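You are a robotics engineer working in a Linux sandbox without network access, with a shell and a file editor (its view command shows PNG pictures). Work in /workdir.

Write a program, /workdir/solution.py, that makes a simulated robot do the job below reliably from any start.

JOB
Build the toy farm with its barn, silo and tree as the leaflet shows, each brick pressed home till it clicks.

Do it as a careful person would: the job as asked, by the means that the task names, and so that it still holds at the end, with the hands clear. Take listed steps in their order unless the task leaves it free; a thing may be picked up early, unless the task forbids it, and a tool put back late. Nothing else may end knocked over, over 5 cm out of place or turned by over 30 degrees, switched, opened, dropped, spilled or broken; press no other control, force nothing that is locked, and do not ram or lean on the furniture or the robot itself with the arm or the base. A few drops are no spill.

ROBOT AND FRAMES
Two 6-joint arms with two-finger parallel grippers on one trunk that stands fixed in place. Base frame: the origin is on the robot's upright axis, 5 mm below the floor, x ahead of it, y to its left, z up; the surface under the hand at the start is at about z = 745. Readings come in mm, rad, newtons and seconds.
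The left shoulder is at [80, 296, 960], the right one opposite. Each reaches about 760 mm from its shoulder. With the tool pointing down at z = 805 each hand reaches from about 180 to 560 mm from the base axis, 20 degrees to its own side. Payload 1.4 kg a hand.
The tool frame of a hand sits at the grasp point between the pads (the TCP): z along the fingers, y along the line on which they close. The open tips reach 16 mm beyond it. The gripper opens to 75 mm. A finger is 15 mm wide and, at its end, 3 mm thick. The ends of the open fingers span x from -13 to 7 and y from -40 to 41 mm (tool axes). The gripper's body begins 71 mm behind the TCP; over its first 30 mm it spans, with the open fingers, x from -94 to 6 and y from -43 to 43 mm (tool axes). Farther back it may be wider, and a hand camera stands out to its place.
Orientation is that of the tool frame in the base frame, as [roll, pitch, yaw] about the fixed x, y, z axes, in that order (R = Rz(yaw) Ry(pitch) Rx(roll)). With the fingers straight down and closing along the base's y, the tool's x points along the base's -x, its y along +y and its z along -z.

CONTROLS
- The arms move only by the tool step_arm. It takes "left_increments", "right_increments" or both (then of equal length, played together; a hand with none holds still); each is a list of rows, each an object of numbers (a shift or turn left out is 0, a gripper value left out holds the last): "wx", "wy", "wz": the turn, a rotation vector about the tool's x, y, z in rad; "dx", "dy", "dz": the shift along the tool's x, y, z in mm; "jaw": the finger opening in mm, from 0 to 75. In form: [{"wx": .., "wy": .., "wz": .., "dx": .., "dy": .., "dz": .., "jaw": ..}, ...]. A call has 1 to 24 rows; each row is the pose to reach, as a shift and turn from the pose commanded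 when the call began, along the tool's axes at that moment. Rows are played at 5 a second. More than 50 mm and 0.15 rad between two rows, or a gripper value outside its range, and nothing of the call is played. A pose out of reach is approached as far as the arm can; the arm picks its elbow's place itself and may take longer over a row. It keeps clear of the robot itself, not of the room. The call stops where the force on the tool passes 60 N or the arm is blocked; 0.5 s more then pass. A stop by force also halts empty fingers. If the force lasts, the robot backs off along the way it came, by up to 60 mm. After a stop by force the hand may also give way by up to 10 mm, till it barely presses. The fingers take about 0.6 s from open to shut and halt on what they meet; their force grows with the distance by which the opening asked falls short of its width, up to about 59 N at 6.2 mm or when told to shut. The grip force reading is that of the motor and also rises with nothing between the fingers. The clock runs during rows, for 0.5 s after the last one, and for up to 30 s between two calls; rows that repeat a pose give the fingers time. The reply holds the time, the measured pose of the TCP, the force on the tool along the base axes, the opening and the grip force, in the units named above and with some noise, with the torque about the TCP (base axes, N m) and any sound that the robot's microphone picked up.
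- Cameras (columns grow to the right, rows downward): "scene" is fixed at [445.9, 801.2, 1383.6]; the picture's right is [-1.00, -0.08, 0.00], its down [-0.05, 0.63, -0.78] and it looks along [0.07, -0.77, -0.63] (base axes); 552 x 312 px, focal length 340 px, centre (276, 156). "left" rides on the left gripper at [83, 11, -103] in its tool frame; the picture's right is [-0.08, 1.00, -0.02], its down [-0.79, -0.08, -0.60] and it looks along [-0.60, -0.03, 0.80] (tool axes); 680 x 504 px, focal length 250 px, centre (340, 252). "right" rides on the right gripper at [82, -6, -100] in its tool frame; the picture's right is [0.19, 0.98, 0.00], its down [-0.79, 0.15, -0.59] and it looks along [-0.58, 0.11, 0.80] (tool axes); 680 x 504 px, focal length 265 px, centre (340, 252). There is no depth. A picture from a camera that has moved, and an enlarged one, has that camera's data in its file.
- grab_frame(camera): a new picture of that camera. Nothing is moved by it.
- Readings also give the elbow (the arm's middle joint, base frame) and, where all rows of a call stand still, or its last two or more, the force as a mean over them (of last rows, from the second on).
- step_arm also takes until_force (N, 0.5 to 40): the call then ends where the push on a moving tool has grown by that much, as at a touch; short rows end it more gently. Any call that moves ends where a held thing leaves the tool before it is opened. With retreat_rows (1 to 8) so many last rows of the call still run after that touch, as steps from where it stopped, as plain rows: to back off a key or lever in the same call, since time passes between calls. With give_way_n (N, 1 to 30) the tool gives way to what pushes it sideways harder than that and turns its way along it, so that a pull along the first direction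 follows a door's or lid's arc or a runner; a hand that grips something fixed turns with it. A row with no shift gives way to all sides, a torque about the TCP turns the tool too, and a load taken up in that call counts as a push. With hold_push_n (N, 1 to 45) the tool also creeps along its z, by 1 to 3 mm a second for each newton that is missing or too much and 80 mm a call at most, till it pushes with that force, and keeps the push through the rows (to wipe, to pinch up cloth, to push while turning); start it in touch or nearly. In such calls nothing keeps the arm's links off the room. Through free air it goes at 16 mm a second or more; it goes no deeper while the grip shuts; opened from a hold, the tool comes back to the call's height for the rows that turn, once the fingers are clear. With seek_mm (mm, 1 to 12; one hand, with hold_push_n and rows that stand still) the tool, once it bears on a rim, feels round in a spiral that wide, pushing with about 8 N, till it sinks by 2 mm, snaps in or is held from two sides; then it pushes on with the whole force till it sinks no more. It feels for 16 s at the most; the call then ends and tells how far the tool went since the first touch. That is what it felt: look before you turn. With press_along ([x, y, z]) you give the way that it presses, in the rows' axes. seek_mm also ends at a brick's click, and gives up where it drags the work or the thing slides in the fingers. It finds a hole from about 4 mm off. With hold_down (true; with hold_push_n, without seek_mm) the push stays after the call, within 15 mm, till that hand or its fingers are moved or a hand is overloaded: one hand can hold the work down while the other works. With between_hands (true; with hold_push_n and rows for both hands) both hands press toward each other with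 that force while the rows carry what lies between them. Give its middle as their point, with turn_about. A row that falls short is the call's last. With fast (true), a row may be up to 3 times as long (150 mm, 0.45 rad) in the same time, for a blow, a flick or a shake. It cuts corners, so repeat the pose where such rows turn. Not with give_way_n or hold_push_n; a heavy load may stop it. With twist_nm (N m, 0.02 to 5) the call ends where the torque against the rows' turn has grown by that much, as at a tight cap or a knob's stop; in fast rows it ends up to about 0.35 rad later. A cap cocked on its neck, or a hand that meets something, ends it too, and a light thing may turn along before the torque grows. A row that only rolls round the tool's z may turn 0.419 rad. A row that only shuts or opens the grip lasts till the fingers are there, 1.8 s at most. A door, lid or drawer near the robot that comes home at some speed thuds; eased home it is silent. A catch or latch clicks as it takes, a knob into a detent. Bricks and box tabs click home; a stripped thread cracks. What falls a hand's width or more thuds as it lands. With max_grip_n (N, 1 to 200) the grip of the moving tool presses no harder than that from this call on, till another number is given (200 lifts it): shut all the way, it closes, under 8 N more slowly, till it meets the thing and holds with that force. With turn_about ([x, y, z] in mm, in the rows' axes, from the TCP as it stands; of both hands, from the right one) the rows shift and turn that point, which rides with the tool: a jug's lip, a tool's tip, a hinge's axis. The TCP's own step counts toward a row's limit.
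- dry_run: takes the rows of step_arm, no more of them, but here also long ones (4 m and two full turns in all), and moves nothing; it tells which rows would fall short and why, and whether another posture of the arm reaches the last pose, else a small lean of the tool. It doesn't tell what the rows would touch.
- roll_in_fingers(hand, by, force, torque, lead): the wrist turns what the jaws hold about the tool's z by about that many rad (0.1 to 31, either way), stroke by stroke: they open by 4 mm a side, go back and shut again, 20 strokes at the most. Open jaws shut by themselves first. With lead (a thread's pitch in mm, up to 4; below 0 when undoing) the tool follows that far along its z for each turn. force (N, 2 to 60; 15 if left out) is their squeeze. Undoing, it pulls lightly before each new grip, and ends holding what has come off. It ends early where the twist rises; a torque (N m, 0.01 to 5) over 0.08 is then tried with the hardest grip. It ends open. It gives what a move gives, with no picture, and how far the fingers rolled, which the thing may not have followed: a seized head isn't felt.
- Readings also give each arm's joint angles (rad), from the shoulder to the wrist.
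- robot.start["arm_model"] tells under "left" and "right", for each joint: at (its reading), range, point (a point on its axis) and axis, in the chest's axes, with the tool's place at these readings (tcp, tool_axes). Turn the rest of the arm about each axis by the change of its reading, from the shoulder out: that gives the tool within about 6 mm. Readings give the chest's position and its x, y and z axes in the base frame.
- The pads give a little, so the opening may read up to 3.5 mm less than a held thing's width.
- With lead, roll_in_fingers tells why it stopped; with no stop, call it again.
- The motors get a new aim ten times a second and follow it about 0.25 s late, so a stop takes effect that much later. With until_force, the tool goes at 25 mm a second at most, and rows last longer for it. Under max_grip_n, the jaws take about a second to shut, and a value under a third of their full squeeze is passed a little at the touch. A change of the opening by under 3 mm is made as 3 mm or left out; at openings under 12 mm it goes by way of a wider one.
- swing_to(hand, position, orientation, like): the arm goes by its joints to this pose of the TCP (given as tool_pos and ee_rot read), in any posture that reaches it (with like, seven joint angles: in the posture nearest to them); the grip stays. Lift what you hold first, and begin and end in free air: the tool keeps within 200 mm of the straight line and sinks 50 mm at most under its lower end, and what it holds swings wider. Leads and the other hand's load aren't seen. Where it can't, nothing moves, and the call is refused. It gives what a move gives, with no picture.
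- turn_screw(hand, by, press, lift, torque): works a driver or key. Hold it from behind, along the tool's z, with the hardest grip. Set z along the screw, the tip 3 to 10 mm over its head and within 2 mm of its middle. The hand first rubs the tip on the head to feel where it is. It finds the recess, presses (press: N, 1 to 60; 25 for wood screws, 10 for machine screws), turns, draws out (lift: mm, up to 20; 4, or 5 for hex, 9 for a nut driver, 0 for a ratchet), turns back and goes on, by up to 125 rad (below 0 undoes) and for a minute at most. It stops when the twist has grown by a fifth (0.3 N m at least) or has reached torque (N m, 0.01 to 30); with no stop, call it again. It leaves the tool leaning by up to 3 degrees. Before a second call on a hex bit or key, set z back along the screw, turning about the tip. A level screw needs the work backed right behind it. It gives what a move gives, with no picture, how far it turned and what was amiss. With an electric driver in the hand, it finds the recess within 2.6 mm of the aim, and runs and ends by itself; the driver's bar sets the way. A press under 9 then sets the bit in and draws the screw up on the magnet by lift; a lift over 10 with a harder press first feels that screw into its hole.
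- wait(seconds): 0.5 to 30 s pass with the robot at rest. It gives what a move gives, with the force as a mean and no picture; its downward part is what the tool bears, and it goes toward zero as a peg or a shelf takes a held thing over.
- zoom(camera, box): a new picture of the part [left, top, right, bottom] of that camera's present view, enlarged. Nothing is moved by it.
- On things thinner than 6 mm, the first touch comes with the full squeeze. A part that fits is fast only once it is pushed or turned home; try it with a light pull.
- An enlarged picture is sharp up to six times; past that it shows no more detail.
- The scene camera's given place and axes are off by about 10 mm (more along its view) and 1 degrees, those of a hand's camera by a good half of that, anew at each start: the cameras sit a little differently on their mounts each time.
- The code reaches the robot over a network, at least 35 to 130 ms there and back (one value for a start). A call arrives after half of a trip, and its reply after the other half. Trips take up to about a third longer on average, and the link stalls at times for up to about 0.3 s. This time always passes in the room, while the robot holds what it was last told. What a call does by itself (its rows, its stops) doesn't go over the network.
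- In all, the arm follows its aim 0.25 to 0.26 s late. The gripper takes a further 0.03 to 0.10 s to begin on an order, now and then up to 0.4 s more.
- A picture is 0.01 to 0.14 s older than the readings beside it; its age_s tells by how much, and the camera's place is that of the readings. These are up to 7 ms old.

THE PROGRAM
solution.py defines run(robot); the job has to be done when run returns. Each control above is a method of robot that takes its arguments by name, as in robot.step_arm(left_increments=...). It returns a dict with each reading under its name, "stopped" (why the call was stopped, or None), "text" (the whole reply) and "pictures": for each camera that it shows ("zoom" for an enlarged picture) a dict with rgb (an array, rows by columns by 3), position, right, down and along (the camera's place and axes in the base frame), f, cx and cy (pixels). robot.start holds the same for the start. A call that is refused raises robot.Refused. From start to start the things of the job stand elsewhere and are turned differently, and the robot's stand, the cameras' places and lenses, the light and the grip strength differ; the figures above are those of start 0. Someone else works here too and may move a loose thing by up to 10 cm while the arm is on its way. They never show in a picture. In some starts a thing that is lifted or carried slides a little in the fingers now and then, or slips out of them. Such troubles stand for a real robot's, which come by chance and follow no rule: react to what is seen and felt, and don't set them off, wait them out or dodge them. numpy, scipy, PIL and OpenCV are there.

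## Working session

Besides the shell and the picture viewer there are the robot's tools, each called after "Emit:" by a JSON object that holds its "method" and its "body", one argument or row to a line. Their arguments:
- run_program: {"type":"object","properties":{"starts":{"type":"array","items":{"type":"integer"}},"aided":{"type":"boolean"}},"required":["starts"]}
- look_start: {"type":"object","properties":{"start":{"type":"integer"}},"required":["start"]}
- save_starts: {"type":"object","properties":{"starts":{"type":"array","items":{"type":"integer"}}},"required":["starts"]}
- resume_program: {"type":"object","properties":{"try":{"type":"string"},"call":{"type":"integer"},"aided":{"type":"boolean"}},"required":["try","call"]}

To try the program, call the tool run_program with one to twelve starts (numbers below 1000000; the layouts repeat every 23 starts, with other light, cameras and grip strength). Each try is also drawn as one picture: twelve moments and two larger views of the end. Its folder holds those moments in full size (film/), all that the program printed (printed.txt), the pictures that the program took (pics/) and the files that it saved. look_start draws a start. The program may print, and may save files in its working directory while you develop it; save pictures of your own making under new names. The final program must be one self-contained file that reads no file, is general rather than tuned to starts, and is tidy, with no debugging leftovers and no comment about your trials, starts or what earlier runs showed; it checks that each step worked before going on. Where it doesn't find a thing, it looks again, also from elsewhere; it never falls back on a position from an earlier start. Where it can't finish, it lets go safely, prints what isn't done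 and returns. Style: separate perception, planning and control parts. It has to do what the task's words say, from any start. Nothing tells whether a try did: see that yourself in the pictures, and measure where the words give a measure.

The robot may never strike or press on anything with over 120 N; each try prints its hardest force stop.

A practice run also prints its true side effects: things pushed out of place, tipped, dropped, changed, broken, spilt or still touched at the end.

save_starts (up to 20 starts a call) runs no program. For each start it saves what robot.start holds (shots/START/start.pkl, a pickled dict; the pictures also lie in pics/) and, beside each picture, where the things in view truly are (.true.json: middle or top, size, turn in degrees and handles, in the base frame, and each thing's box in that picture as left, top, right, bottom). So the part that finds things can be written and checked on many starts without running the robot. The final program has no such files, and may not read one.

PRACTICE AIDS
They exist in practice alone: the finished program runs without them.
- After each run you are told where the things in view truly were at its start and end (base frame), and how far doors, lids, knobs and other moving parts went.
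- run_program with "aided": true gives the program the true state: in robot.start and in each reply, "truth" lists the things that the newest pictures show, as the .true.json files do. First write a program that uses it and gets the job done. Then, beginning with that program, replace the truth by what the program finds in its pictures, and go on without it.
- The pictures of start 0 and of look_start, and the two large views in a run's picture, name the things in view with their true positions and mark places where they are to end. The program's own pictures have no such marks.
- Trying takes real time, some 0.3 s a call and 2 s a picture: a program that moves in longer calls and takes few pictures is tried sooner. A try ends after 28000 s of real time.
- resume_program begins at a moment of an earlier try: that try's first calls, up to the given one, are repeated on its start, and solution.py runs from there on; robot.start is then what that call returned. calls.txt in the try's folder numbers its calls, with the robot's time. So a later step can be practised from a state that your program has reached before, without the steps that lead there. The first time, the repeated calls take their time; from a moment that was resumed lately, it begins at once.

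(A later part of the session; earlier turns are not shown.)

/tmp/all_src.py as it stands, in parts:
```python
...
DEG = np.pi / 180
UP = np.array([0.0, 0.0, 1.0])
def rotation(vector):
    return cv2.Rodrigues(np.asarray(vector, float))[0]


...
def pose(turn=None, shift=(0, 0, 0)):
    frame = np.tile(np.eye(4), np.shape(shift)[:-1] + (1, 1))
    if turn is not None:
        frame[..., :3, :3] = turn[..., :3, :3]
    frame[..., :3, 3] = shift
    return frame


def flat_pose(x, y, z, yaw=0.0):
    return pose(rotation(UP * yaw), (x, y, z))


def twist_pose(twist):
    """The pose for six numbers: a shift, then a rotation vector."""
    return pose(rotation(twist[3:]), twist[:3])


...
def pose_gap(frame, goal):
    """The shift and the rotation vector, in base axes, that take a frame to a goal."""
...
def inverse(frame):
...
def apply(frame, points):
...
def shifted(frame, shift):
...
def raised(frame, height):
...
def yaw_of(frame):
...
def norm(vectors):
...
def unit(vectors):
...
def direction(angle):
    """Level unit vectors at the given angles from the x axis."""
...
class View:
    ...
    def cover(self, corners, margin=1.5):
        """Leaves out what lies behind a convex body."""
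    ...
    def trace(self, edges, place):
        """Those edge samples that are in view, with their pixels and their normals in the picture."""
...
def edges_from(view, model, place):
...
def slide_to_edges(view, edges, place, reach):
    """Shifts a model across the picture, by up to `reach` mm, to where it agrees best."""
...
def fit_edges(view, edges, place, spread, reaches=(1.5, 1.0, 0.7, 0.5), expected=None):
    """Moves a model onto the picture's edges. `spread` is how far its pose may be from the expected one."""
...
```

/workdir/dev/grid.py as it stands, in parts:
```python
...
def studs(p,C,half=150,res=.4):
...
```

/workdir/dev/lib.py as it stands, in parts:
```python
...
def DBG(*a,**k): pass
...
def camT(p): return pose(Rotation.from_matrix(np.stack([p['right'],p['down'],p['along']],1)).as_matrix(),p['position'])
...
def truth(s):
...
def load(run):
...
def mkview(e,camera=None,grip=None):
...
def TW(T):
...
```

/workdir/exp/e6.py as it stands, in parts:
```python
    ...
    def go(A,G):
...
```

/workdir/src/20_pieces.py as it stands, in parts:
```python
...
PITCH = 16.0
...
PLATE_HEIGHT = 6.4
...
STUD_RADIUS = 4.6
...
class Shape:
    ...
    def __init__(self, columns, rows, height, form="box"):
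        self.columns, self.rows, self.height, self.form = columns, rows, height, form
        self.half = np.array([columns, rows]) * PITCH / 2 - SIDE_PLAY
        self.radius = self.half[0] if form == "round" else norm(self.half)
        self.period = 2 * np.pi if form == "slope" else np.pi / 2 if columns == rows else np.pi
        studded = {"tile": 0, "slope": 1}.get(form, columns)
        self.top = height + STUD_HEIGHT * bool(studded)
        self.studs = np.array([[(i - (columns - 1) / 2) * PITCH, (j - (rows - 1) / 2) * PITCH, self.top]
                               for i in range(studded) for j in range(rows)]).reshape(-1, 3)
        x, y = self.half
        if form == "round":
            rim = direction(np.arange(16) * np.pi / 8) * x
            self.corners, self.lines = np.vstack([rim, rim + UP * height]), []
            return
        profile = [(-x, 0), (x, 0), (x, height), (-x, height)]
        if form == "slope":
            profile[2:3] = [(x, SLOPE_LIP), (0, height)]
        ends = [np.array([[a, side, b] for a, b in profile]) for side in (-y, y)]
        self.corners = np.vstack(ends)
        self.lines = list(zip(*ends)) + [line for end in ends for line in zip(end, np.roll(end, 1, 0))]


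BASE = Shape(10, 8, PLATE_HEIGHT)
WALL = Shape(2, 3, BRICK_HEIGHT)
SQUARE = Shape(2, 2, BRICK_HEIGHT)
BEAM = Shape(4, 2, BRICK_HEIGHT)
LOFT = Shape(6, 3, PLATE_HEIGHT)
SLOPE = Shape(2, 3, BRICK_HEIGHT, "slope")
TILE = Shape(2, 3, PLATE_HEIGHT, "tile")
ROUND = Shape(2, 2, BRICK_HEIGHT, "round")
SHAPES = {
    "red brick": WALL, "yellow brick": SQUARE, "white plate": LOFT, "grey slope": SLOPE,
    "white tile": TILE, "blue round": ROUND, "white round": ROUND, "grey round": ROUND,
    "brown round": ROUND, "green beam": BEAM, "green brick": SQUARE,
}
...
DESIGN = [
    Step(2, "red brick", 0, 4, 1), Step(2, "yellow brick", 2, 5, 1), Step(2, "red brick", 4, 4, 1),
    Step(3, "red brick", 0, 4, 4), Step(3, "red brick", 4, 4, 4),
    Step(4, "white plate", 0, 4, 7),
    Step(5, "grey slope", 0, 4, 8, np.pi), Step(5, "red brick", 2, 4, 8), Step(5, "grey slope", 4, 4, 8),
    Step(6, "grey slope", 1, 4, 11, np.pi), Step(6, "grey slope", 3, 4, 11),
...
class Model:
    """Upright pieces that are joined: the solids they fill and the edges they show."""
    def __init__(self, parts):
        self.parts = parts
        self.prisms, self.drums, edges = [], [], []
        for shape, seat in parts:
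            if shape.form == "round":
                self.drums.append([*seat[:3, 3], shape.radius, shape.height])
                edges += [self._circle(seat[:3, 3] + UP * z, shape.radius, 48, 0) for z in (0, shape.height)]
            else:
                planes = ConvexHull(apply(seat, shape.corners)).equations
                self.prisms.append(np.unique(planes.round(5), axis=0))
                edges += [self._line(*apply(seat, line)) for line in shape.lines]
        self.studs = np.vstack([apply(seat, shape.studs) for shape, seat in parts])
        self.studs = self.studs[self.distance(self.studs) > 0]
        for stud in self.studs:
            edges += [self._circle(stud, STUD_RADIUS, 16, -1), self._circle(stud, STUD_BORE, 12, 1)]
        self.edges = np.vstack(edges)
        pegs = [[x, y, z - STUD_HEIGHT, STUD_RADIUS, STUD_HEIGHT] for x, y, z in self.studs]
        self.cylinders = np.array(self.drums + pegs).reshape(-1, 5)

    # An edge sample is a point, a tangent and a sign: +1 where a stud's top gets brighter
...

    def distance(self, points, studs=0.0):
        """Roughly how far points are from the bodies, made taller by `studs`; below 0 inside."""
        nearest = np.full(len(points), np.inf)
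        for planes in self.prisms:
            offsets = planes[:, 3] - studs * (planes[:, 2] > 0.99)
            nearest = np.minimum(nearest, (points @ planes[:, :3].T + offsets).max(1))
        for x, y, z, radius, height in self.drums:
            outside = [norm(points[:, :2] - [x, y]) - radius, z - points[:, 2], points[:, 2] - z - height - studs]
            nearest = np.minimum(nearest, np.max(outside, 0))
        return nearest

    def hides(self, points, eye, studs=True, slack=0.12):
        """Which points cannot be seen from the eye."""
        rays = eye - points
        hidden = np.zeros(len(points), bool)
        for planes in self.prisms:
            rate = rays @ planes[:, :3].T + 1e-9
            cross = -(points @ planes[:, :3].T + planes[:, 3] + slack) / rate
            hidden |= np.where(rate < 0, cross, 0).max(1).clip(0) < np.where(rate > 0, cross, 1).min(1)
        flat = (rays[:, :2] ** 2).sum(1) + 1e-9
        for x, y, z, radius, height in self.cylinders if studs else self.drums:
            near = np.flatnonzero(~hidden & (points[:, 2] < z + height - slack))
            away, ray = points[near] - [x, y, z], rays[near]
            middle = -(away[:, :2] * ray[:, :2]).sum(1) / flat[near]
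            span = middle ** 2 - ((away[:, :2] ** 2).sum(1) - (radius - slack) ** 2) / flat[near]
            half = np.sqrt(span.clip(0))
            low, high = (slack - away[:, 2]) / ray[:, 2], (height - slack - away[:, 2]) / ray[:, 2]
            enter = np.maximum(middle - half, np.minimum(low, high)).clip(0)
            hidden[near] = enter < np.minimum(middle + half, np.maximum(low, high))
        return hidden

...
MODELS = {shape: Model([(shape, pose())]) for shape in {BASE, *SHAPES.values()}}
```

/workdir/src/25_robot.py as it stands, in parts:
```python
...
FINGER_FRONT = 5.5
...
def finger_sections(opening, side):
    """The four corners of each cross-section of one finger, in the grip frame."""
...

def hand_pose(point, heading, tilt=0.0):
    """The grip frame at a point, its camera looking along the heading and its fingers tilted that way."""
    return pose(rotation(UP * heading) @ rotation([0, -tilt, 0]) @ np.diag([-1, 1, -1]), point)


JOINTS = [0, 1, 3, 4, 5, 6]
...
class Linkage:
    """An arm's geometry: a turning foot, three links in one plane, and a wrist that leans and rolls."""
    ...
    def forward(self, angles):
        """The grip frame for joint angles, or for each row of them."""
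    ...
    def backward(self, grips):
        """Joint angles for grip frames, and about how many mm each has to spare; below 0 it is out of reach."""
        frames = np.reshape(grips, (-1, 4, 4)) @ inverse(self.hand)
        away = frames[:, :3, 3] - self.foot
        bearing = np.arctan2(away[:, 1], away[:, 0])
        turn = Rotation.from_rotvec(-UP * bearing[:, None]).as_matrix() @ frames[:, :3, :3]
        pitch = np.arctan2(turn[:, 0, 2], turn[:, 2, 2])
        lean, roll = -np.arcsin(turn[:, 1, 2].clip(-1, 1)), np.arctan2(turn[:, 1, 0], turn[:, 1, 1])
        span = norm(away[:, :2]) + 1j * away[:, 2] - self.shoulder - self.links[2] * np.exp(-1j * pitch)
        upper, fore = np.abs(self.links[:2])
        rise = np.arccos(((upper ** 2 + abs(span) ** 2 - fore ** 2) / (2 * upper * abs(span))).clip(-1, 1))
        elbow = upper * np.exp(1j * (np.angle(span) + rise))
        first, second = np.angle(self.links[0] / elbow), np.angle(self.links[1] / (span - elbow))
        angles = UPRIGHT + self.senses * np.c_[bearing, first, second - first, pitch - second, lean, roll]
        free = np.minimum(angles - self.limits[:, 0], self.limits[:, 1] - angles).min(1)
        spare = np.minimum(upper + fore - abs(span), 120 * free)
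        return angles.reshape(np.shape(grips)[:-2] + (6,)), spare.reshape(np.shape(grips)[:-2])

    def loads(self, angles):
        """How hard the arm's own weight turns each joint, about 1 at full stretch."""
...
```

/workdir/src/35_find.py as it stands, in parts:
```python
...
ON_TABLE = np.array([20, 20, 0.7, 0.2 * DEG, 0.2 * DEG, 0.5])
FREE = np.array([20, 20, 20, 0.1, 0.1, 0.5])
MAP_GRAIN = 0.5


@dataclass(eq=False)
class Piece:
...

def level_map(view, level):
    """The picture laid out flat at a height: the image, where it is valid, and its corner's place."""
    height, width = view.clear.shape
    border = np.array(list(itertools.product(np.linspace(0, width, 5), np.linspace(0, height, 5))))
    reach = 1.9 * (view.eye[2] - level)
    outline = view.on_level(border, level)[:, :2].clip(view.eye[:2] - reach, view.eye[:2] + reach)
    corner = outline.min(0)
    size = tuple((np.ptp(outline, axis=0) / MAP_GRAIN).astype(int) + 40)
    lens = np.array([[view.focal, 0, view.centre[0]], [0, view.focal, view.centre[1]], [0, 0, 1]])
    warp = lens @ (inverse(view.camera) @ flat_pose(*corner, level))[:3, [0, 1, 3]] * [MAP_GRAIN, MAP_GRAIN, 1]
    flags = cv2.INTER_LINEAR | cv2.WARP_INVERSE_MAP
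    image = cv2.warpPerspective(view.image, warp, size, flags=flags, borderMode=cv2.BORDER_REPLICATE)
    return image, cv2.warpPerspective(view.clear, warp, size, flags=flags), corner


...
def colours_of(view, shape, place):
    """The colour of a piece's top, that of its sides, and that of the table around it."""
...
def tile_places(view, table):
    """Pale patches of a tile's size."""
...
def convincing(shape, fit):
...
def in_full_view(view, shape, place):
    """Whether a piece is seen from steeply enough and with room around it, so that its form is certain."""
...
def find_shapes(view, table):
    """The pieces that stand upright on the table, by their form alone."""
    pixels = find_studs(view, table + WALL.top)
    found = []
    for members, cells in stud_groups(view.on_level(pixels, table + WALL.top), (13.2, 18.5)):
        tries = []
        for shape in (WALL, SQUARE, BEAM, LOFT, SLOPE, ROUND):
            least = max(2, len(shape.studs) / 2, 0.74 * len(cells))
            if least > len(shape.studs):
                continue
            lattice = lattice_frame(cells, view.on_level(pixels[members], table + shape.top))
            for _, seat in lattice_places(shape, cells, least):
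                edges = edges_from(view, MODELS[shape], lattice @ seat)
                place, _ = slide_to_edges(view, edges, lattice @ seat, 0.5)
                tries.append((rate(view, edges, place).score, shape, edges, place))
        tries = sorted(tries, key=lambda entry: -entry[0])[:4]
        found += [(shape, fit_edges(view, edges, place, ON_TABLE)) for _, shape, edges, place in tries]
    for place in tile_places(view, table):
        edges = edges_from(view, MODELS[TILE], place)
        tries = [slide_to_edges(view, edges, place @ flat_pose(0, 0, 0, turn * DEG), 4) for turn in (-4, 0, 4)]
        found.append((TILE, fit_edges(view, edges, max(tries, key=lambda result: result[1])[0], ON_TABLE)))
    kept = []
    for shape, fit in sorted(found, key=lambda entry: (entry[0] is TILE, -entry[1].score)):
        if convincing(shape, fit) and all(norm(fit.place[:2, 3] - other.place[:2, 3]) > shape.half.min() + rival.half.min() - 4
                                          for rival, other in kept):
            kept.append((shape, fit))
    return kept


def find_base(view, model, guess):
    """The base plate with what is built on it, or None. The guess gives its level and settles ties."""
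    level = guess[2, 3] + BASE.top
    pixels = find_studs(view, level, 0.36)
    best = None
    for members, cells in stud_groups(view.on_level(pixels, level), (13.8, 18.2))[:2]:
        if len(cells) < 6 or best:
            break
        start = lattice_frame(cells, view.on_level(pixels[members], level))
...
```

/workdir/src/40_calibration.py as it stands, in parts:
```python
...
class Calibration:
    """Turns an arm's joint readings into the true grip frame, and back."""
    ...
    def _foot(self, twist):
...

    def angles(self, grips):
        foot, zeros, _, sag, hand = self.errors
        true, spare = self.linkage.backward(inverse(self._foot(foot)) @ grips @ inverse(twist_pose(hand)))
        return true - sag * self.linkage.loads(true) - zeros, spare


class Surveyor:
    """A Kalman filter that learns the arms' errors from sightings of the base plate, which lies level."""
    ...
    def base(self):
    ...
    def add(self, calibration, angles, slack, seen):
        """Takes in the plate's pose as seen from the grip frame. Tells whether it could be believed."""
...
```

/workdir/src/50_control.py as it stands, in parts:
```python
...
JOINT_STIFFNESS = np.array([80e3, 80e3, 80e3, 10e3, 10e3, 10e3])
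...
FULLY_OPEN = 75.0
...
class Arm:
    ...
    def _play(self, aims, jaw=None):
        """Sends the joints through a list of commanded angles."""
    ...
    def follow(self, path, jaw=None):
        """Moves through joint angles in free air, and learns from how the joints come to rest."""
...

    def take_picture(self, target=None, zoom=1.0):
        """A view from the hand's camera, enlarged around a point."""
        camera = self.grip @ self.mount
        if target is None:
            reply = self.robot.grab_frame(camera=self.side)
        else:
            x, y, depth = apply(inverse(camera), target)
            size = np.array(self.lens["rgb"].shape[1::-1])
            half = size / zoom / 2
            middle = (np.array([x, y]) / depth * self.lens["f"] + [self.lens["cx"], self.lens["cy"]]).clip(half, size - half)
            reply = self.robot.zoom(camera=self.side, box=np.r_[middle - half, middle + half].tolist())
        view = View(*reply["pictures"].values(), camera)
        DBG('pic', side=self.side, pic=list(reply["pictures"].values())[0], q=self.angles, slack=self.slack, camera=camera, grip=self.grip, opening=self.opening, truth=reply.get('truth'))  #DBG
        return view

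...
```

View /workdir/view/a.png

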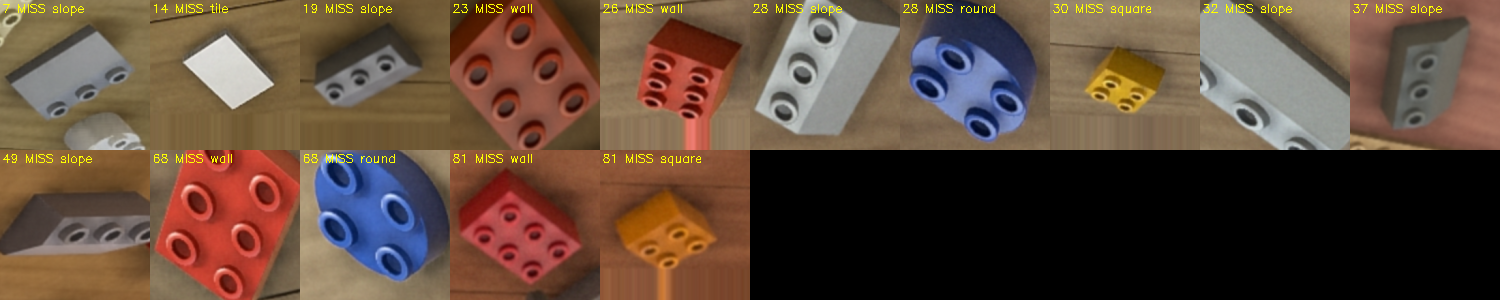

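```bash
cd /workdir
python - <<'EOF'
s=open('src/20_pieces.py').read()
a=s.index('    def distance'); b=s.index('    def hides')
s=s[:a]+'''    def distance(self, points):
        """Roughly how far points are from the solids; below 0 inside."""
        x, y, z, radius, height = self.cylinders.T
        beside = np.hypot(points[:, :1] - x, points[:, 1:2] - y) - radius
        nearest = np.maximum(beside, np.abs(points[:, 2:] - z - height / 2) - height / 2).min(1, initial=np.inf)
        for planes in self.prisms:
            nearest = np.minimum(nearest, (points @ planes[:, :3].T + planes[:, 3]).max(1))
        return nearest

'''+s[b:]
s=s.replace('''        self.studs = np.vstack([apply(seat, shape.studs) for shape, seat in parts])
''','''        self.cylinders = np.reshape(self.drums, (-1, 5))
        self.studs = np.vstack([apply(seat, shape.studs) for shape, seat in parts])
''').replace('''        self.cylinders = np.array(self.drums + pegs).reshape(-1, 5)
''','''        self.cylinders = np.reshape(self.drums + pegs, (-1, 5))
        corners = np.vstack([apply(seat, shape.outline) for shape, seat in parts])
        self.low, self.high = corners.min(0), corners.max(0)
''')
s=s.replace('''        self.lines = list(zip(*ends)) + [line for end in ends for line in zip(end, np.roll(end, 1, 0))]
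''','''        self.lines = list(zip(*ends)) + [line for end in ends for line in zip(end, np.roll(end, 1, 0))]

    @property
    def outline(self):
        """Points whose hull holds the piece with its studs."""
        rims = self.studs[:, None] + STUD_RADIUS * direction(np.arange(8) * np.pi / 4)
        return np.vstack([self.corners, rims.reshape(-1, 3)])
''')
open('src/20_pieces.py','w').write(s)

s=open('src/35_find.py').read()
a=s.index('@dataclass(eq=False)'); b=s.index('def level_map')
s=s[:a]+s[b:]
s=s.replace('''def find_base(''','''def refit(view, model, place, spread, reach, turns=(0,)):
    """Finds a model again within `reach` mm of where it is expected, and turned by about one of the turns."""
    edges = edges_from(view, model, place)
    tries = [slide_to_edges(view, edges, place @ flat_pose(0, 0, 0, turn), reach) for turn in turns]
    start = max(tries, key=lambda result: result[1])[0]
    rough = fit_edges(view, edges, start, spread, (1.5, 1.0), expected=place)
    return fit_edges(view, edges_from(view, model, rough.place), rough.place, spread, (0.7, 0.5), expected=place)


def find_base(''')
s=s.replace('''    for place in tile_places(view, table):
        edges = edges_from(view, MODELS[TILE], place)
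        tries = [slide_to_edges(view, edges, place @ flat_pose(0, 0, 0, turn * DEG), 4) for turn in (-4, 0, 4)]
        found.append((TILE, fit_edges(view, edges, max(tries, key=lambda result: result[1])[0], ON_TABLE)))
''','''    found += [(TILE, refit(view, MODELS[TILE], place, ON_TABLE, 4, SMALL_TURNS)) for place in tile_places(view, table)]
''').replace("MAP_GRAIN = 0.5\n","SMALL_TURNS = np.array([0, -4, 4]) * DEG\nMAP_GRAIN = 0.5\n")
open('src/35_find.py','w').write(s)

s=open('src/25_robot.py').read()
s=s.replace('''        upper, fore = np.abs(self.links[:2])
''','''        upper, fore = np.abs(self.links[:2])
        stretch = upper + fore - abs(span)
        span *= np.minimum(1, (upper + fore - 3) / abs(span))
''').replace("np.minimum(upper + fore - abs(span), 120 * free)","np.minimum(stretch, 120 * free)")
s=s.replace('''def hand_pose(''','''def hand_points(opening, mount):
    """Points all over the fingers, the gripper's body and the camera, in the grip frame."""
    shares = np.linspace(0, 1, 4, endpoint=False)[:, None, None, None]
    points = [list(itertools.product(np.linspace(-94, 8, 6), np.linspace(-45, 45, 5), (-85, -130, -190)))]
    for side in (-1, 1):
        sections = finger_sections(opening, side)
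        sections = np.hstack([sections] + [a * sections[:, :2] + (1 - a) * sections[:, :1:-1] for a in (1 / 3, 2 / 3)])
        points.append((sections[:-1] + shares * np.diff(sections, axis=0)).reshape(-1, 3))
    points.append(apply(mount, list(itertools.product((-18, 0, 18), (-18, 0, 18), (0, -16, -32)))))
    return np.vstack(points)


def hand_pose(''')
open('src/25_robot.py','w').write(s)

s=open('src/50_control.py').read()
s=s.replace('''    def take_picture''','''    def line_to(self, grip, stride=15.0):
        """Joint angles along the straight way to a grip frame, slowing toward its end."""
        start = self.grip
        gap = pose_gap(start, grip)
        count = int(max(norm(gap[:3]) / stride, norm(gap[3:]) / 0.1)) + 1
        shares = 1 - np.linspace(1, 0, count + 1)[1:] ** 1.4
        grips = [pose(rotation(gap[3:] * share) @ start[:3, :3], start[:3, 3] + gap[:3] * share) for share in shares]
        return self.calibration.angles(np.array(grips), self.angles, self.slack)[0]

    def move(self, grip, jaw=None):
        self.follow(self.line_to(grip), jaw)

    def settle(self, grip, level, upright, tries=6):
        """Moves until the readings are within so many mm of a grip frame, sideways and in height."""
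        for _ in range(tries):
            gap = pose_gap(self.grip, grip)
            SHOW('    settle', TW(gap), self.friction * 1000, self.droop * 1000)  #DBG
            if norm(gap[:2]) < level and abs(gap[2]) < upright and norm(gap[3:]) < level * DEG:
                break
            self.move(grip)

    def bend(self, angles, point, force):
        """How far the commands must lie beyond the angles for the hand to press down at a point."""
        levers = self.linkage.levers(angles)
        arm = point - self.calibration.grip(angles)[:3, 3]
        true = self.linkage.levers(angles + self.calibration.errors[1])
        return true.T @ np.r_[-UP * force, np.cross(arm, -UP * force)] / JOINT_STIFFNESS

    def push(self, grips, forces, point):
        """Goes through grip frames and presses down with a force in each, at a point of the grip frame."""
        path = self.calibration.angles(np.array(grips), self.angles, self.slack)[0]
        senses = (np.diff(np.vstack([self.angles, path]), axis=0) / 0.002).clip(-1, 1)
        bends = [self.bend(angles, apply(grip, point), force) for angles, grip, force in zip(path, grips, forces)]
        self._play(path + self.droop + self.friction * senses + bends)

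    def ease(self, jaw=None, rows=2):
        """Takes all push off the joints, then sets the fingers."""
        self._play(np.linspace(self.aim, self.angles + self.droop, rows + 1)[1:], jaw)

    def take_picture''')
s=s.replace('''        levers = self.linkage.levers(angles)
        arm = point''','''        arm = point''').replace("        true = self.linkage.levers(","        levers = self.linkage.levers(").replace("return true.T @","return levers.T @")
open('src/50_control.py','w').write(s)

s=open('src/40_calibration.py').read()
s=s.replace('''    def angles(self, grips):
        foot, zeros, _, sag, hand = self.errors
        true, spare = self.linkage.backward(inverse(self._foot(foot)) @ grips @ inverse(twist_pose(hand)))
        return true - sag * self.linkage.loads(true) - zeros, spare
''','''    def angles(self, grips, present=None, slack=None):
        """Readings for grip frames, and the reach to spare. From present angles, backlash is taken up too."""
        foot, zeros, backlash, sag, hand = self.errors
        true, spare = self.linkage.backward(inverse(self._foot(foot)) @ grips @ inverse(twist_pose(hand)))
        angles = true - sag * self.linkage.loads(true) - zeros
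        if present is not None:
            wanted = ((angles - present + backlash * slack) / 0.001).clip(-1, 1) ** 3
            angles = angles + backlash * (slack * (1 - np.abs(wanted)) + wanted)
        return angles, spare
''')
open('src/40_calibration.py','w').write(s)
EOF
cat > src/45_scene.py <<'EOF'
# ======================================================================================
# Perception: what lies where
# ======================================================================================

USUAL_TABLE = 745.0
PALE_KINDS = ("white round", "grey round")


@dataclass(eq=False)
class Piece:
    """A loose piece, where it was last seen, and how light it looked against the table each time."""
    kind: str
    place: np.ndarray
    lightness: list

    @property
    def shape(self):
        return SHAPES[self.kind]

    @property
    def middle(self):
        return apply(self.place, UP * self.shape.height / 2)

    def looks_like(self, other):
        return self.kind == other.kind or {self.kind, other.kind} == set(PALE_KINDS)


def name_piece(view, shape, place):
    """The piece that a form and its colour make, or None if the set has no such piece."""
    top, sides, table = (colour + 5 for colour in colours_of(view, shape, place))
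    red, green, blue = np.log(top * sides) / 2
    lightness = np.log(top.sum() * sides.sum() ** 2) / 3 - np.log(table.sum())
    warmth, table_warmth = red - blue, np.log(table[0] / table[2])
    if shape is ROUND:
        brown = lightness + 0.1 * table_warmth - warmth < -0.68
        kind = "blue round" if warmth < -0.2 else "brown round" if brown else "white round"
    elif shape is SQUARE:
        kind = "green brick" if green > red else "yellow brick" if green - blue > red - green else None
    else:
        kind, right = {WALL: ("red brick", red - green > 0.25), BEAM: ("green beam", green > red),
                       SLOPE: ("grey slope", abs(red - green) < 0.4), LOFT: ("white plate", warmth < 0.6),
                       TILE: ("white tile", top.min() > table.min() * 1.2 and warmth < 0.6)}[shape]
        kind = kind if right else None
    DBG('colour', kind=kind, place=place, top=top, sides=sides, table=table, form=(shape.columns, shape.rows, shape.form))  #DBG
    return Piece(kind, place, [lightness]) if kind else None


class Scene:
    """The base plate with what is built on it, and the loose pieces around it."""

    def __init__(self, calibrations):
        self.surveyor = Surveyor(calibrations, USUAL_TABLE)
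        self.pieces, self.built, self.farm = [], [], MODELS[BASE]
        self.base, self.ground = None, np.empty((0, 2))

    @property
    def table(self):
        return self.surveyor.table

    @property
    def to_build(self):
        return [step for step in DESIGN if step not in self.built]

    def add_built(self, step):
        self.built.append(step)
        self.farm = Model(self.farm.parts + [(step.shape, step.seat)])

    def missing(self):
        """The kinds of which fewer pieces are known than are still needed."""
        known, needed = ([thing.kind for thing in things] for things in (self.pieces, self.to_build))
        return {kind for kind in needed if known.count(kind) < needed.count(kind)}

    def sight_base(self, arm, view, learn=True):
        """Looks for the base plate in a view, first where it was. Tells whether it was found."""
        fit = None if self.base is None else refit(view, self.farm, self.surveyor.base, FREE, 5)
        if fit is None or fit.studs < 0.45 or fit.outline < 0.5:
            SHOW('  base refit weak', fit and (fit.outline, fit.studs, fit.share))  #DBG
            fit = find_base(view, self.farm, self.surveyor.base)
        if fit is None or fit.share < 0.12:
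            return False
        DBG('base', place=fit.place, outline=fit.outline, studs=fit.studs, share=fit.share, built=len(self.built))  #DBG
        seen = inverse(arm.grip) @ fit.place
        if learn and not self.surveyor.add(arm.calibration, arm.angles, arm.slack, seen):
            return False
        view.camera = arm.grip @ arm.mount
        self.base = arm.grip @ seen
        return True

    def sight_pieces(self, view):
        """Brings the list of loose pieces up to date with a view."""
        for shape, seat in self.farm.parts:
            view.cover(apply(self.base @ seat, shape.outline), 0)
        unseen = list(self.pieces)
        for shape, fit in find_shapes(view, self.table):
            found = name_piece(view, shape, fit.place)
            near = [piece for piece in unseen if norm(piece.middle[:2] - fit.place[:2, 3]) < 20]
            same = [piece for piece in near if found and piece.looks_like(found)]
            unseen = [piece for piece in unseen if piece not in near]
            if not found or not in_full_view(view, shape, fit.place):
                continue
            if same:
                same[0].place = fit.place
                same[0].lightness += found.lightness
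            else:
                SHOW('  new', found.kind, found.middle, yaw_of(found.place) / DEG, fit.outline, fit.studs, [p.kind for p in near])  #DBG
                self.pieces = [piece for piece in self.pieces if piece not in near] + [found]
        for piece in unseen:
            if in_full_view(view, piece.shape, piece.place):
                fit = refit(view, MODELS[piece.shape], piece.place, ON_TABLE, 8, SMALL_TURNS)
                if convincing(piece.shape, fit):
                    piece.place = fit.place
                else:
                    SHOW('  gone', piece.kind, piece.middle, fit.outline, fit.studs)  #DBG
                    self.pieces.remove(piece)
        self._tell_pale_rounds_apart()

    def _tell_pale_rounds_apart(self):
        """White and grey differ too little to be told alone, so the darkest of them counts as the grey one."""
        pale = sorted((piece for piece in self.pieces if piece.kind in PALE_KINDS), key=lambda p: np.mean(p.lightness))
        for rank, piece in enumerate(pale):
            piece.kind = "white round" if rank else "grey round"

    def mark_ground(self):
        """Remembers that the table reaches at least as far as the things that lie on it."""
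        feet = [apply(piece.place, piece.shape.corners) for piece in self.pieces] + [apply(self.base, BASE.corners)]
        points = np.vstack([self.ground] + [foot[:, :2] for foot in feet])
        self.ground = points[ConvexHull(points).vertices]

    def clearance(self, points, margins, ignore=()):
        """By how much the points keep more than their margins from the farm and the loose pieces, up to 20 mm."""
        least = 20.0
        things = [(MODELS[piece.shape], piece.place, 2.0) for piece in self.pieces if piece not in ignore]
        if self.base is not None and BASE not in ignore:
            things.append((self.farm, self.base, 0.0))
        for model, place, doubt in things:
            local = apply(inverse(place), points)
            near = np.maximum(model.low - local, local - model.high).max(1) - margins - doubt < least
            if near.any():
                least = min(least, (model.distance(local[near]) - margins[near]).min() - doubt)
        return least


EOF
cat > src/60_planning.py <<'EOF'
# ======================================================================================
# Planning
# ======================================================================================

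LEAST_SPARE = 8.0
SHELF_FRONT = 150.0
GRASP_TILTS = np.array([8, 0, 16, -10, 24, 32, 39]) * DEG
STEEPEST_PRESS = 25 * DEG
HOVER = 42.0
SEAT_HOVER = 30.0
FINGER_ROOM = 18.0
RELEASE_ROOM = 8.0


@dataclass(eq=False)
class Grasp:
    """The grip frame in a piece's frame, and the piece's width between the fingers."""
    grip: np.ndarray
    width: float
    tilt: float
    cost: float

    def opening(self, room):
        return min(self.width + room, FULLY_OPEN)

    @property
    def hover(self):
        """From how high above the grasp the camera sees the piece steeply enough."""
        return HOVER + max(0.0, self.tilt / DEG - 20) * 1.5


def grasps_of(shape):
    """All the ways to take an upright piece by two of its sides."""
    grasps = []
    turn = {"round": 15, "slope": 180}.get(shape.form, 90)
    depths = [(11.0, 0.0), (8.0, 1.0)] if shape.height > PLATE_HEIGHT else [(4.6, 0.0)]
    for heading, tilt, (depth, cost) in itertools.product(np.arange(0, 360, turn) * DEG, GRASP_TILTS, depths):
        width = 2 * shape.half[int(abs(np.cos(heading)) > 0.7)]
        if width > FULLY_OPEN - 10 or (shape is ROUND and cost):
            continue
        along = (depth / 2) * np.tan(tilt) * (tilt > 0) - depth / 6
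        tip = direction(heading) * along + UP * (shape.height - depth + FINGER_FRONT * abs(np.sin(tilt)))
        tip[0] -= 2.0 * (shape is SLOPE)
        cost += ((tilt - GRASP_TILTS[0]) / (14 * DEG)) ** 2 + 1.5 * (width > 50)
        grasps.append(Grasp(hand_pose(tip, heading, tilt), width, tilt, cost))
    return grasps


GRASPS = {shape: grasps_of(shape) for shape in set(SHAPES.values())}


def reach_cost(arm, grips, table, lift=0.0):
    """How awkward grip frames are for an arm, also when lifted; infinite where it can't or shouldn't go."""
    cost = 0.0
    for frames in (grips, raised(grips, lift))[:1 + bool(np.any(lift))]:
        angles, spare = arm.calibration.angles(frames)
        shelf = (frames @ arm.mount)[..., 0, 3] < SHELF_FRONT
        cost = np.maximum(cost, np.where((spare < LEAST_SPARE) | shelf, np.inf, (20 / spare.clip(1)) ** 2))
    return cost + 0.15 * angles[..., 5] ** 2


def hand_clearance(scene, arm, grips, opening, load=None, ignore=()):
    """The room that the hand, with the outline of its load, has in the tightest of some grip frames."""
    points = hand_points(opening, arm.mount)
    points = points if load is None else np.vstack([points, load])
    margins = np.tile(0.7 + 0.04 * norm(points[:, [0, 2]]), len(grips))
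    points = np.vstack([apply(grip, points) for grip in grips])
    if (points[:, 2] - 2 * margins).min() < scene.table - 5:
        return -1.0
    return scene.clearance(points, margins, ignore)


def crowding_cost(scene, arm, grip, openings, ignore=()):
    """How tight it is for the hand to come straight down to a grip frame; infinite if it would touch."""
    grips = [raised(grip, height) for height in (0, 6, 14, 28)]
    room = min(hand_clearance(scene, arm, grips, opening, ignore=ignore) for opening in openings)
    return 4 / (room + 1) if room > 0 else np.inf


def route(scene, arm, goal, opening, load=None):
    """Joint angles that take the hand to a grip frame: up, across no higher than needed, and down."""
    start, end = arm.angles, arm.calibration.angles(goal)[0]
    count = int(max(np.abs(end - start).max() / 0.1, norm(goal[:3, 3] - arm.grip[:3, 3]) / 32)) + 2
    shares = np.linspace(0, 1, count + 1)
    shares = 0.6 * shares + 0.2 * (1 - np.cos(np.pi * shares))
    across = arm.calibration.grip(start + shares[:, None] * (end - start))
    heights = across[[0, -1], 2, 3]
    for level in heights.max() + np.array([0, 12, 25, 45, 70, 100, 140]):
        across[:, 2, 3] = level
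        up, down = (np.linspace(0, height - level, int(np.ceil((level - height) / 25)) + 1) for height in heights)
        grips = [raised(across[0], z) for z in up[-2::-1]] + list(across[1:]) + [raised(across[-1], z) for z in down[1:]]
        path = arm.calibration.angles(np.array(grips))[0]
        ends = arm.calibration.angles(across)[0]
        swept = arm.calibration.grip(np.linspace(ends[:-1], ends[1:], 3, endpoint=False).reshape(-1, 6))
        if hand_clearance(scene, arm, swept, opening, load) > min(9, norm(goal[:2, 3] - arm.grip[:2, 3]) / 10):
            break
    return path


def vantage(scene, arm, point, height, turn=0.0, tilt=10 * DEG):
    """A grip frame from which the camera sees a point clear of the fingers, as like the one asked for as can be."""
    away = point - arm.linkage.foot
    options = sorted(itertools.product(np.arange(-90, 91, 15) * DEG, np.arange(-20, 46, 5) * DEG),
                     key=lambda option: abs(option[0] - turn) + 2 * abs(option[1] - tilt))
    for turn, tilt in options:
        heading = np.arctan2(away[1], away[0]) + turn
        grip = hand_pose(point + height * (UP - direction(heading) * np.tan(tilt + 16 * DEG)), heading, tilt)
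        grip = grip @ pose(None, -arm.mount[:3, 3])
        if np.isfinite(reach_cost(arm, grip, scene.table)) and hand_clearance(scene, arm, [grip], FULLY_OPEN) > 10:
            return grip
    return None


def seats_of(step):
    """A step's seat, in each turn that leaves the piece looking the same."""
    return [step.seat @ flat_pose(0, 0, 0, yaw) for yaw in np.arange(0, 6.2, step.shape.period)]


def seatings(scene, arms, step):
    """For each arm and grasp that can press the step's piece home: the cost, and the seat in the plate's frame."""
    best = {}
    for arm, seat in itertools.product(arms, seats_of(step)):
        for grasp in GRASPS[step.shape]:
            grip = scene.base @ seat @ grasp.grip
            cost = 2 * reach_cost(arm, grip, scene.table, SEAT_HOVER) + grasp.cost
            if grasp.tilt < STEEPEST_PRESS and cost < best.get((arm, grasp), [np.inf])[0]:
                cost += crowding_cost(scene, arm, grip, (grasp.width, grasp.opening(RELEASE_ROOM)))
                if cost < best.get((arm, grasp), [np.inf])[0]:
                    best[arm, grasp] = cost, seat
    return best


def takings(scene, arms, piece):
    """The cost of each arm and grasp that can take a piece where it lies."""
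    costs = {}
    grasps = GRASPS[piece.shape]
    grips = piece.place @ np.array([grasp.grip for grasp in grasps])
    for arm in arms:
        reaches = reach_cost(arm, grips, scene.table, np.array([[grasp.hover] for grasp in grasps]))
        for grasp, grip, cost in zip(grasps, grips, reaches):
            if np.isfinite(cost):
                cost += crowding_cost(scene, arm, grip, [grasp.opening(FINGER_ROOM)], [piece])
            if np.isfinite(cost):
                costs[arm, grasp] = cost
    return costs


def plan_fetch(scene, arms, step, pieces):
    """The best way to take one of the pieces straight to its seat: piece, arm, grasp and seat, or None."""
    seats, plans = seatings(scene, arms, step), []
    for piece in pieces:
        for (arm, grasp), cost in takings(scene, arms, piece).items():
            if (arm, grasp) in seats:
                seat_cost, seat = seats[arm, grasp]
                plans.append((cost + seat_cost + norm(piece.middle - scene.base[:3, 3]) / 300, (piece, arm, grasp, seat)))
    return min(plans, key=lambda plan: plan[0])[1] if plans else None


def inside_by(outline, points):
    """How far points lie inside the hull of an outline, seen from above; below 0 they are outside."""
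    sides = ConvexHull(outline[:, :2]).equations
    return -(points[..., :2] @ sides[:, :2].T + sides[:, 2]).max(-1)


def free_spots(scene, piece, keep_clear):
    """Places on the table where a piece can be put down, and the room around each."""
    low, high = scene.ground.min(0), scene.ground.max(0)
    spots = np.mgrid[low[0]:high[0]:18, low[1]:high[1]:18].reshape(2, -1).T
    room = -inside_by(keep_clear, spots) - 8
    for other in scene.pieces:
        if other is not piece:
            room = np.minimum(room, norm(spots - other.middle[:2]) - other.shape.radius)
    room -= piece.shape.radius
    usable = (room > 8) & (inside_by(scene.ground, spots) > piece.shape.radius)
    return spots[usable], room[usable]


def plan_ferry(scene, arms, piece, onward, keep_clear):
    """A way to put a piece down where one of the onward grasps can take it: arm, grasp and place, or None.

    Failing that, the place is one that is easy to reach and near the middle between the arms.
    """
    takes = {key: cost + key[1].cost for key, cost in takings(scene, arms, piece).items()}
    spots, room = free_spots(scene, piece, keep_clear)
    if not takes or not len(spots):
        return None
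    yaws = np.arange(0, 2 * np.pi, np.pi / 6)
    places = np.array([pose(rotation(UP * yaw), np.c_[spots, np.full(len(spots), scene.table)]) for yaw in yaws])

    def costs_at_places(options):
        chosen = varied(options)
        return chosen, np.array([options[arm, grasp] + reach_cost(arm, raised(places @ grasp.grip, grasp.hover), scene.table)
                                 for arm, grasp in chosen])

    choices, put = costs_at_places(takes)
    between = np.mean([arm.linkage.foot[:2] for arm in arms], 0) + [330, 0]
    detour = 30 + norm(spots - between) / 20 + 100 * (norm(spots - piece.middle[:2]) < 40)
    again = np.minimum(costs_at_places(onward)[1].min(0), detour) if onward else 0
    total = put + again + 40 / room + norm(spots - piece.middle[:2]) / 200
    for index in np.argsort(total, axis=None)[:1500]:
        choice, *where = np.unravel_index(index, total.shape)
        (arm, grasp), place = choices[choice], places[tuple(where)]
        if np.isfinite(total.flat[index] + crowding_cost(scene, arm, place @ grasp.grip, [grasp.opening(FINGER_ROOM)], [piece])):
            SHOW('  ferry cost', total.flat[index])  #DBG
            return arm, grasp, place
    return None


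def varied(options, most=24):
    """The cheapest options and an even choice of the others."""
    ranked = sorted(options, key=options.get)
    return ranked[:most // 2] + ranked[most // 2::max(1, len(ranked) * 2 // most)]


def plan_base_shift(scene, arms):
    """The shift of the base plate, as small as will do, after which the arms reach every seat with ease."""
    shifts = np.mgrid[-240:241:12, -240:241:12, :1].reshape(3, -1).T
    corners = apply(scene.base, BASE.corners)
    shifts = shifts[inside_by(scene.ground, corners + shifts[:, None]).min(1) > -5]
    bases = shifted(scene.base, shifts)[:, None]
    cost = norm(shifts) / 120 + 1.0 * (norm(shifts) > 0)
    worst = np.zeros(len(shifts))
    for step in scene.to_build:
        grips = np.array([seat @ grasp.grip for seat in seats_of(step)[:1] for grasp in GRASPS[step.shape]
                          if grasp.cost < 0.5 and abs(grasp.grip[1, 1]) > (0.8 if step.shape is ROUND else 0.99)])
        easiest = np.min([reach_cost(arm, raised(bases @ grips, SEAT_HOVER), scene.table).min(1) for arm in arms], 0)
        worst = np.maximum(worst, easiest.clip(0, 50))
    cost += 2 * worst
    for index in np.argsort(cost)[:200]:
        cost[index] += 0.5 * len(pieces_in_way(scene, shifts[index])) - 100
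    SHOW('base shift', shifts[cost.argmin()], 'worst', worst[cost.argmin()], 'unmoved', worst[norm(shifts) == 0])  #DBG
    return shifts[cost.argmin()]


def swept_by_base(scene, shift):
    corners = apply(scene.base, BASE.corners)
    return np.vstack([corners, corners + shift])


def pieces_in_way(scene, shift):
    if not norm(shift):
        return []
    swept = swept_by_base(scene, shift)
    return [piece for piece in scene.pieces if inside_by(swept, footprint(piece)).max() > -12]


def footprint(piece):
    corners = apply(piece.place, piece.shape.corners)
    return ((corners[:, None] + corners) / 2).reshape(-1, 3)


def away_from_neighbours(scene, step):
    """A level unit vector in the plate's frame that leads away from pieces right beside the seat, or zero."""
    beside = [step.seat[:3, 3] - other.seat[:3, 3] for other in scene.built]
    return unit(sum((gap * [1, 0, 0] for gap in beside if abs(gap[2]) < 1 and norm(gap) < 2.2 * PITCH), np.zeros(3)))


EOF
cat > dev/t9.py <<'EOF'
exec(open('dev/lib.py').read())
np.set_printoptions(precision=0)
def SHOW(*a): pass
def kind_of(n): return 'red brick' if 'red' in n else 'yellow brick' if 'yellow' in n else 'grey slope' if 'slope' in n else 'white tile' if 'tile' in n else 'white plate' if 'six' in n else n.split()[0]+' round'
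class A:
    def __init__(s,st,side):
        s.side=side; s.linkage=Linkage(st,side); s.calibration=Calibration(s.linkage); s.angles=np.array(st[side+'_joint angles'])[JOINTS]; s.mount=inverse(s.linkage.forward(s.angles))@camT(st['pictures'][side])
    grip=property(lambda s:s.calibration.grip(s.angles))
def world(s):
    st=pickle.load(open(f'shots/{s}/start.pkl','rb')); arms=[A(st,x) for x in('left','right')]; sc=Scene([a.calibration for a in arms])
    for t in truth(s):
        z=t['foot_top_z'][0]
        if 'base' in t['name']: sc.base=flat_pose(*t['centre'][:2],z,t['yaw']*DEG); sc.surveyor.plate[2]=z
        else: k=kind_of(t['name']); sc.pieces.append(Piece(k,flat_pose(*t['centre'][:2],z,(t['yaw']+90*(k in('red brick','white tile')))*DEG),[0]))
    sc.mark_ground(); return sc,arms
if __name__=='__main__':
  for s in map(int,sys.argv[1:]):
    sc,arms=world(s); t0=time.time(); sh=plan_base_shift(sc,arms); way=pieces_in_way(sc,sh); print(s,'shift',sh,len(way),round(time.time()-t0,1),end=' | ')
    for p in way:
        r=plan_ferry(sc,arms,p,{},swept_by_base(sc,sh))
        if r: p.place=r[2]
        else: print('STUCK',end=' ')
    sc.base=shifted(sc.base,sh)
    for step in DESIGN:
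        ps=[p for p in sc.pieces if p.kind==step.kind]; out=''
        for i in range(4):
            if not ps: out='-' if seatings(sc,arms,step) else 'NOSEAT'; break
            r=plan_fetch(sc,arms,step,ps)
            if r: out+=r[1].side[0].upper()+str(round(r[2].tilt/DEG)); sc.pieces.remove(r[0]); break
            for p in sorted(ps,key=lambda p:norm(p.middle-sc.base[:3,3])):
                r=plan_ferry(sc,arms,p,{k:v[0] for k,v in seatings(sc,arms,step).items()},swept_by_base(sc,0))
                if r: p.place=r[2]; out+=r[0].side[0]+str(round(r[1].tilt/DEG)); break
            else: out+=f'DRAG{min(norm((p.middle-a.linkage.foot)[:2]) for a in arms):.0f}'; sc.pieces.remove(p); break
        print(out,end=' ',flush=True); sc.add_built(step)
    print('|',round(time.time()-t0))
EOF
(python dev/t9.py 0 1 2 3 4 5 6 7 8 9 10 11 > /tmp/o1 2>&1 &) ; python dev/t9.py 12 13 14 15 16 17 18 19 20 21 22; sleep 15; cat /tmp/o1
```

```text
12 shift [0 0 0] 0 0.3 | L8 l32R8 R8 L8 L16 L8 R8 l32L8 R8 L0 R24 L16 L16 L16 L8 - - - - - | 21
13 shift [-96  12   0] 1 0.4 | R8 L8 L8 L8 L16 L8 R8 r24R16 L8 L8 L8 l39L16 L16 R24 L16 - - - - - | 16
14 shift [0 0 0] 0 0.3 | R16 R16 R16 L24 R24 L24 R16 l24R16 R16 L24 DRAG642 DRAG633 L16 l32L16 R8 - - - - - | 29
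15 shift [-108   36    0] 2 0.4 | L16 L16 L16 R24 R16 DRAG633 r8L16 r32L16 L16 r16L16 L16 L24 L8 l39L8 L24 - - - - - | 27
16 shift [-48   0   0] 1 0.4 | R16 R16 R16 R16 l8R16 DRAG622 R16 l8R16 R16 r8R16 l8R16 l16R16 R8 l24R8 R8 - - - - - | 20
17 shift [-84  48   0] 0 0.4 | r8L16 L24 r8L24 r32L24 r8L24 L8 L8 DRAG622 r8L16 DRAG658 DRAG666 L8 L16 L16 l32L16 - - - - - | 21
18 shift [0 0 0] 0 0.4 | L8 R24 L8 R16 L24 L8 L8 R24 L8 R24 R24 L8 L8 L8 DRAG650 - - - - - | 16
19 shift [0 0 0] 0 0.4 | L8 r8L16 L16 r16L16 R24 L8 L8 r8L8 L8 L8 l32L8 L8 L8 R16 R24 - - - - - | 21
20 shift [0 0 0] 0 0.4 | L8 r8L8 L8 L16 L24 DRAG717 l8L8 l32L8 L24 r8L16 r16L16 DRAG652 L16 DRAG686 r39L16 - - - - - | 20
21 shift [0 0 0] 0 0.3 | R8 L24 R16 R16 L24 L24 R8 L24 R8 R24 l8R16 L24 R8 R8 R8 - - - - - | 22
22 shift [-84   0   0] 0 0.4 | L8 r8L8 L8 L16 L16 L8 r8L8 r16L8 L16 r8L16 DRAG531 L8 L16 l32L16 L16 - - - - - | 18
0 shift [0 0 0] 0 0.5 | R16 R16 R16 R16 R24 L16 L16 r32R16 R16 L16 L24 DRAG645 R16 R24 L24 - - - - - | 16
1 shift [-48 -24   0] 0 0.4 | R8 R8 R8 L24 l32R16 DRAG619 R8 DRAG636 R8 l16L24 DRAG712 R8 R16 R8 R8 - - - - - | 16
2 shift [0 0 0] 0 0.4 | L8 R16 R16 R8 R8 R8 L8 L16 R16 l8L16 DRAG649 l39L16 R8 R24 l32R8 - - - - - | 20
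3 shift [-168  -96    0] 1 0.4 | R8 L16 R8 L16 R24 L16 L16 L24 R8 l8R16 L24 L16 R8 l39R16 R24 - - - - - | 18
4 shift [0 0 0] 0 0.4 | L16 L16 L8 r32L16 R24 L8 L16 r8L16 L8 L8 L16 L16 L16 R16 R16 - - - - - | 18
5 shift [  12 -156    0] 2 0.4 | R16 R16 r39R16 l8R16 l16R8 DRAG663 R16 l8R16 r24R8 DRAG640 DRAG607 l8R16 R16 R24 r32R8 - - - - - | 21
6 shift [0 0 0] 0 0.4 | L8 L8 L16 l39L16 r8L8 L8 L24 r8L16 L8 r8L16 r16L16 L8 L8 L16 L16 - - - - - | 18
7 shift [-36  48   0] 1 0.4 | L8 L8 L8 L8 l32L8 L8 L8 r8L16 L8 r8L16 DRAG552 L8 L16 L16 L16 - - - - - | 15
8 shift [0 0 0] 0 0.4 | R24 L24 l32L8 R24 R24 L8 L8 r39L8 L8 L8 DRAG562 L8 L16 R24 L16 - - - - - | 17
9 shift [-84 -12   0] 1 0.4 | L16 L16 L16 L16 L8 L16 r8L16 L24 r39R24 DRAG592 DRAG556 L16 L8 R8 L16 - - - - - | 21
10 shift [-36  24   0] 0 0.4 | L8 L16 R24 L24 R24 L8 L16 r8L16 L16 l24L16 DRAG661 L24 L8 l32L8 R16 - - - - - | 25
11 shift [-24  36   0] 0 0.4 | L8 L8 L8 L8 R24 L8 R16 r32L16 R24 r39L16 r32L16 L8 L8 L0 L8 - - - - - | 15
```

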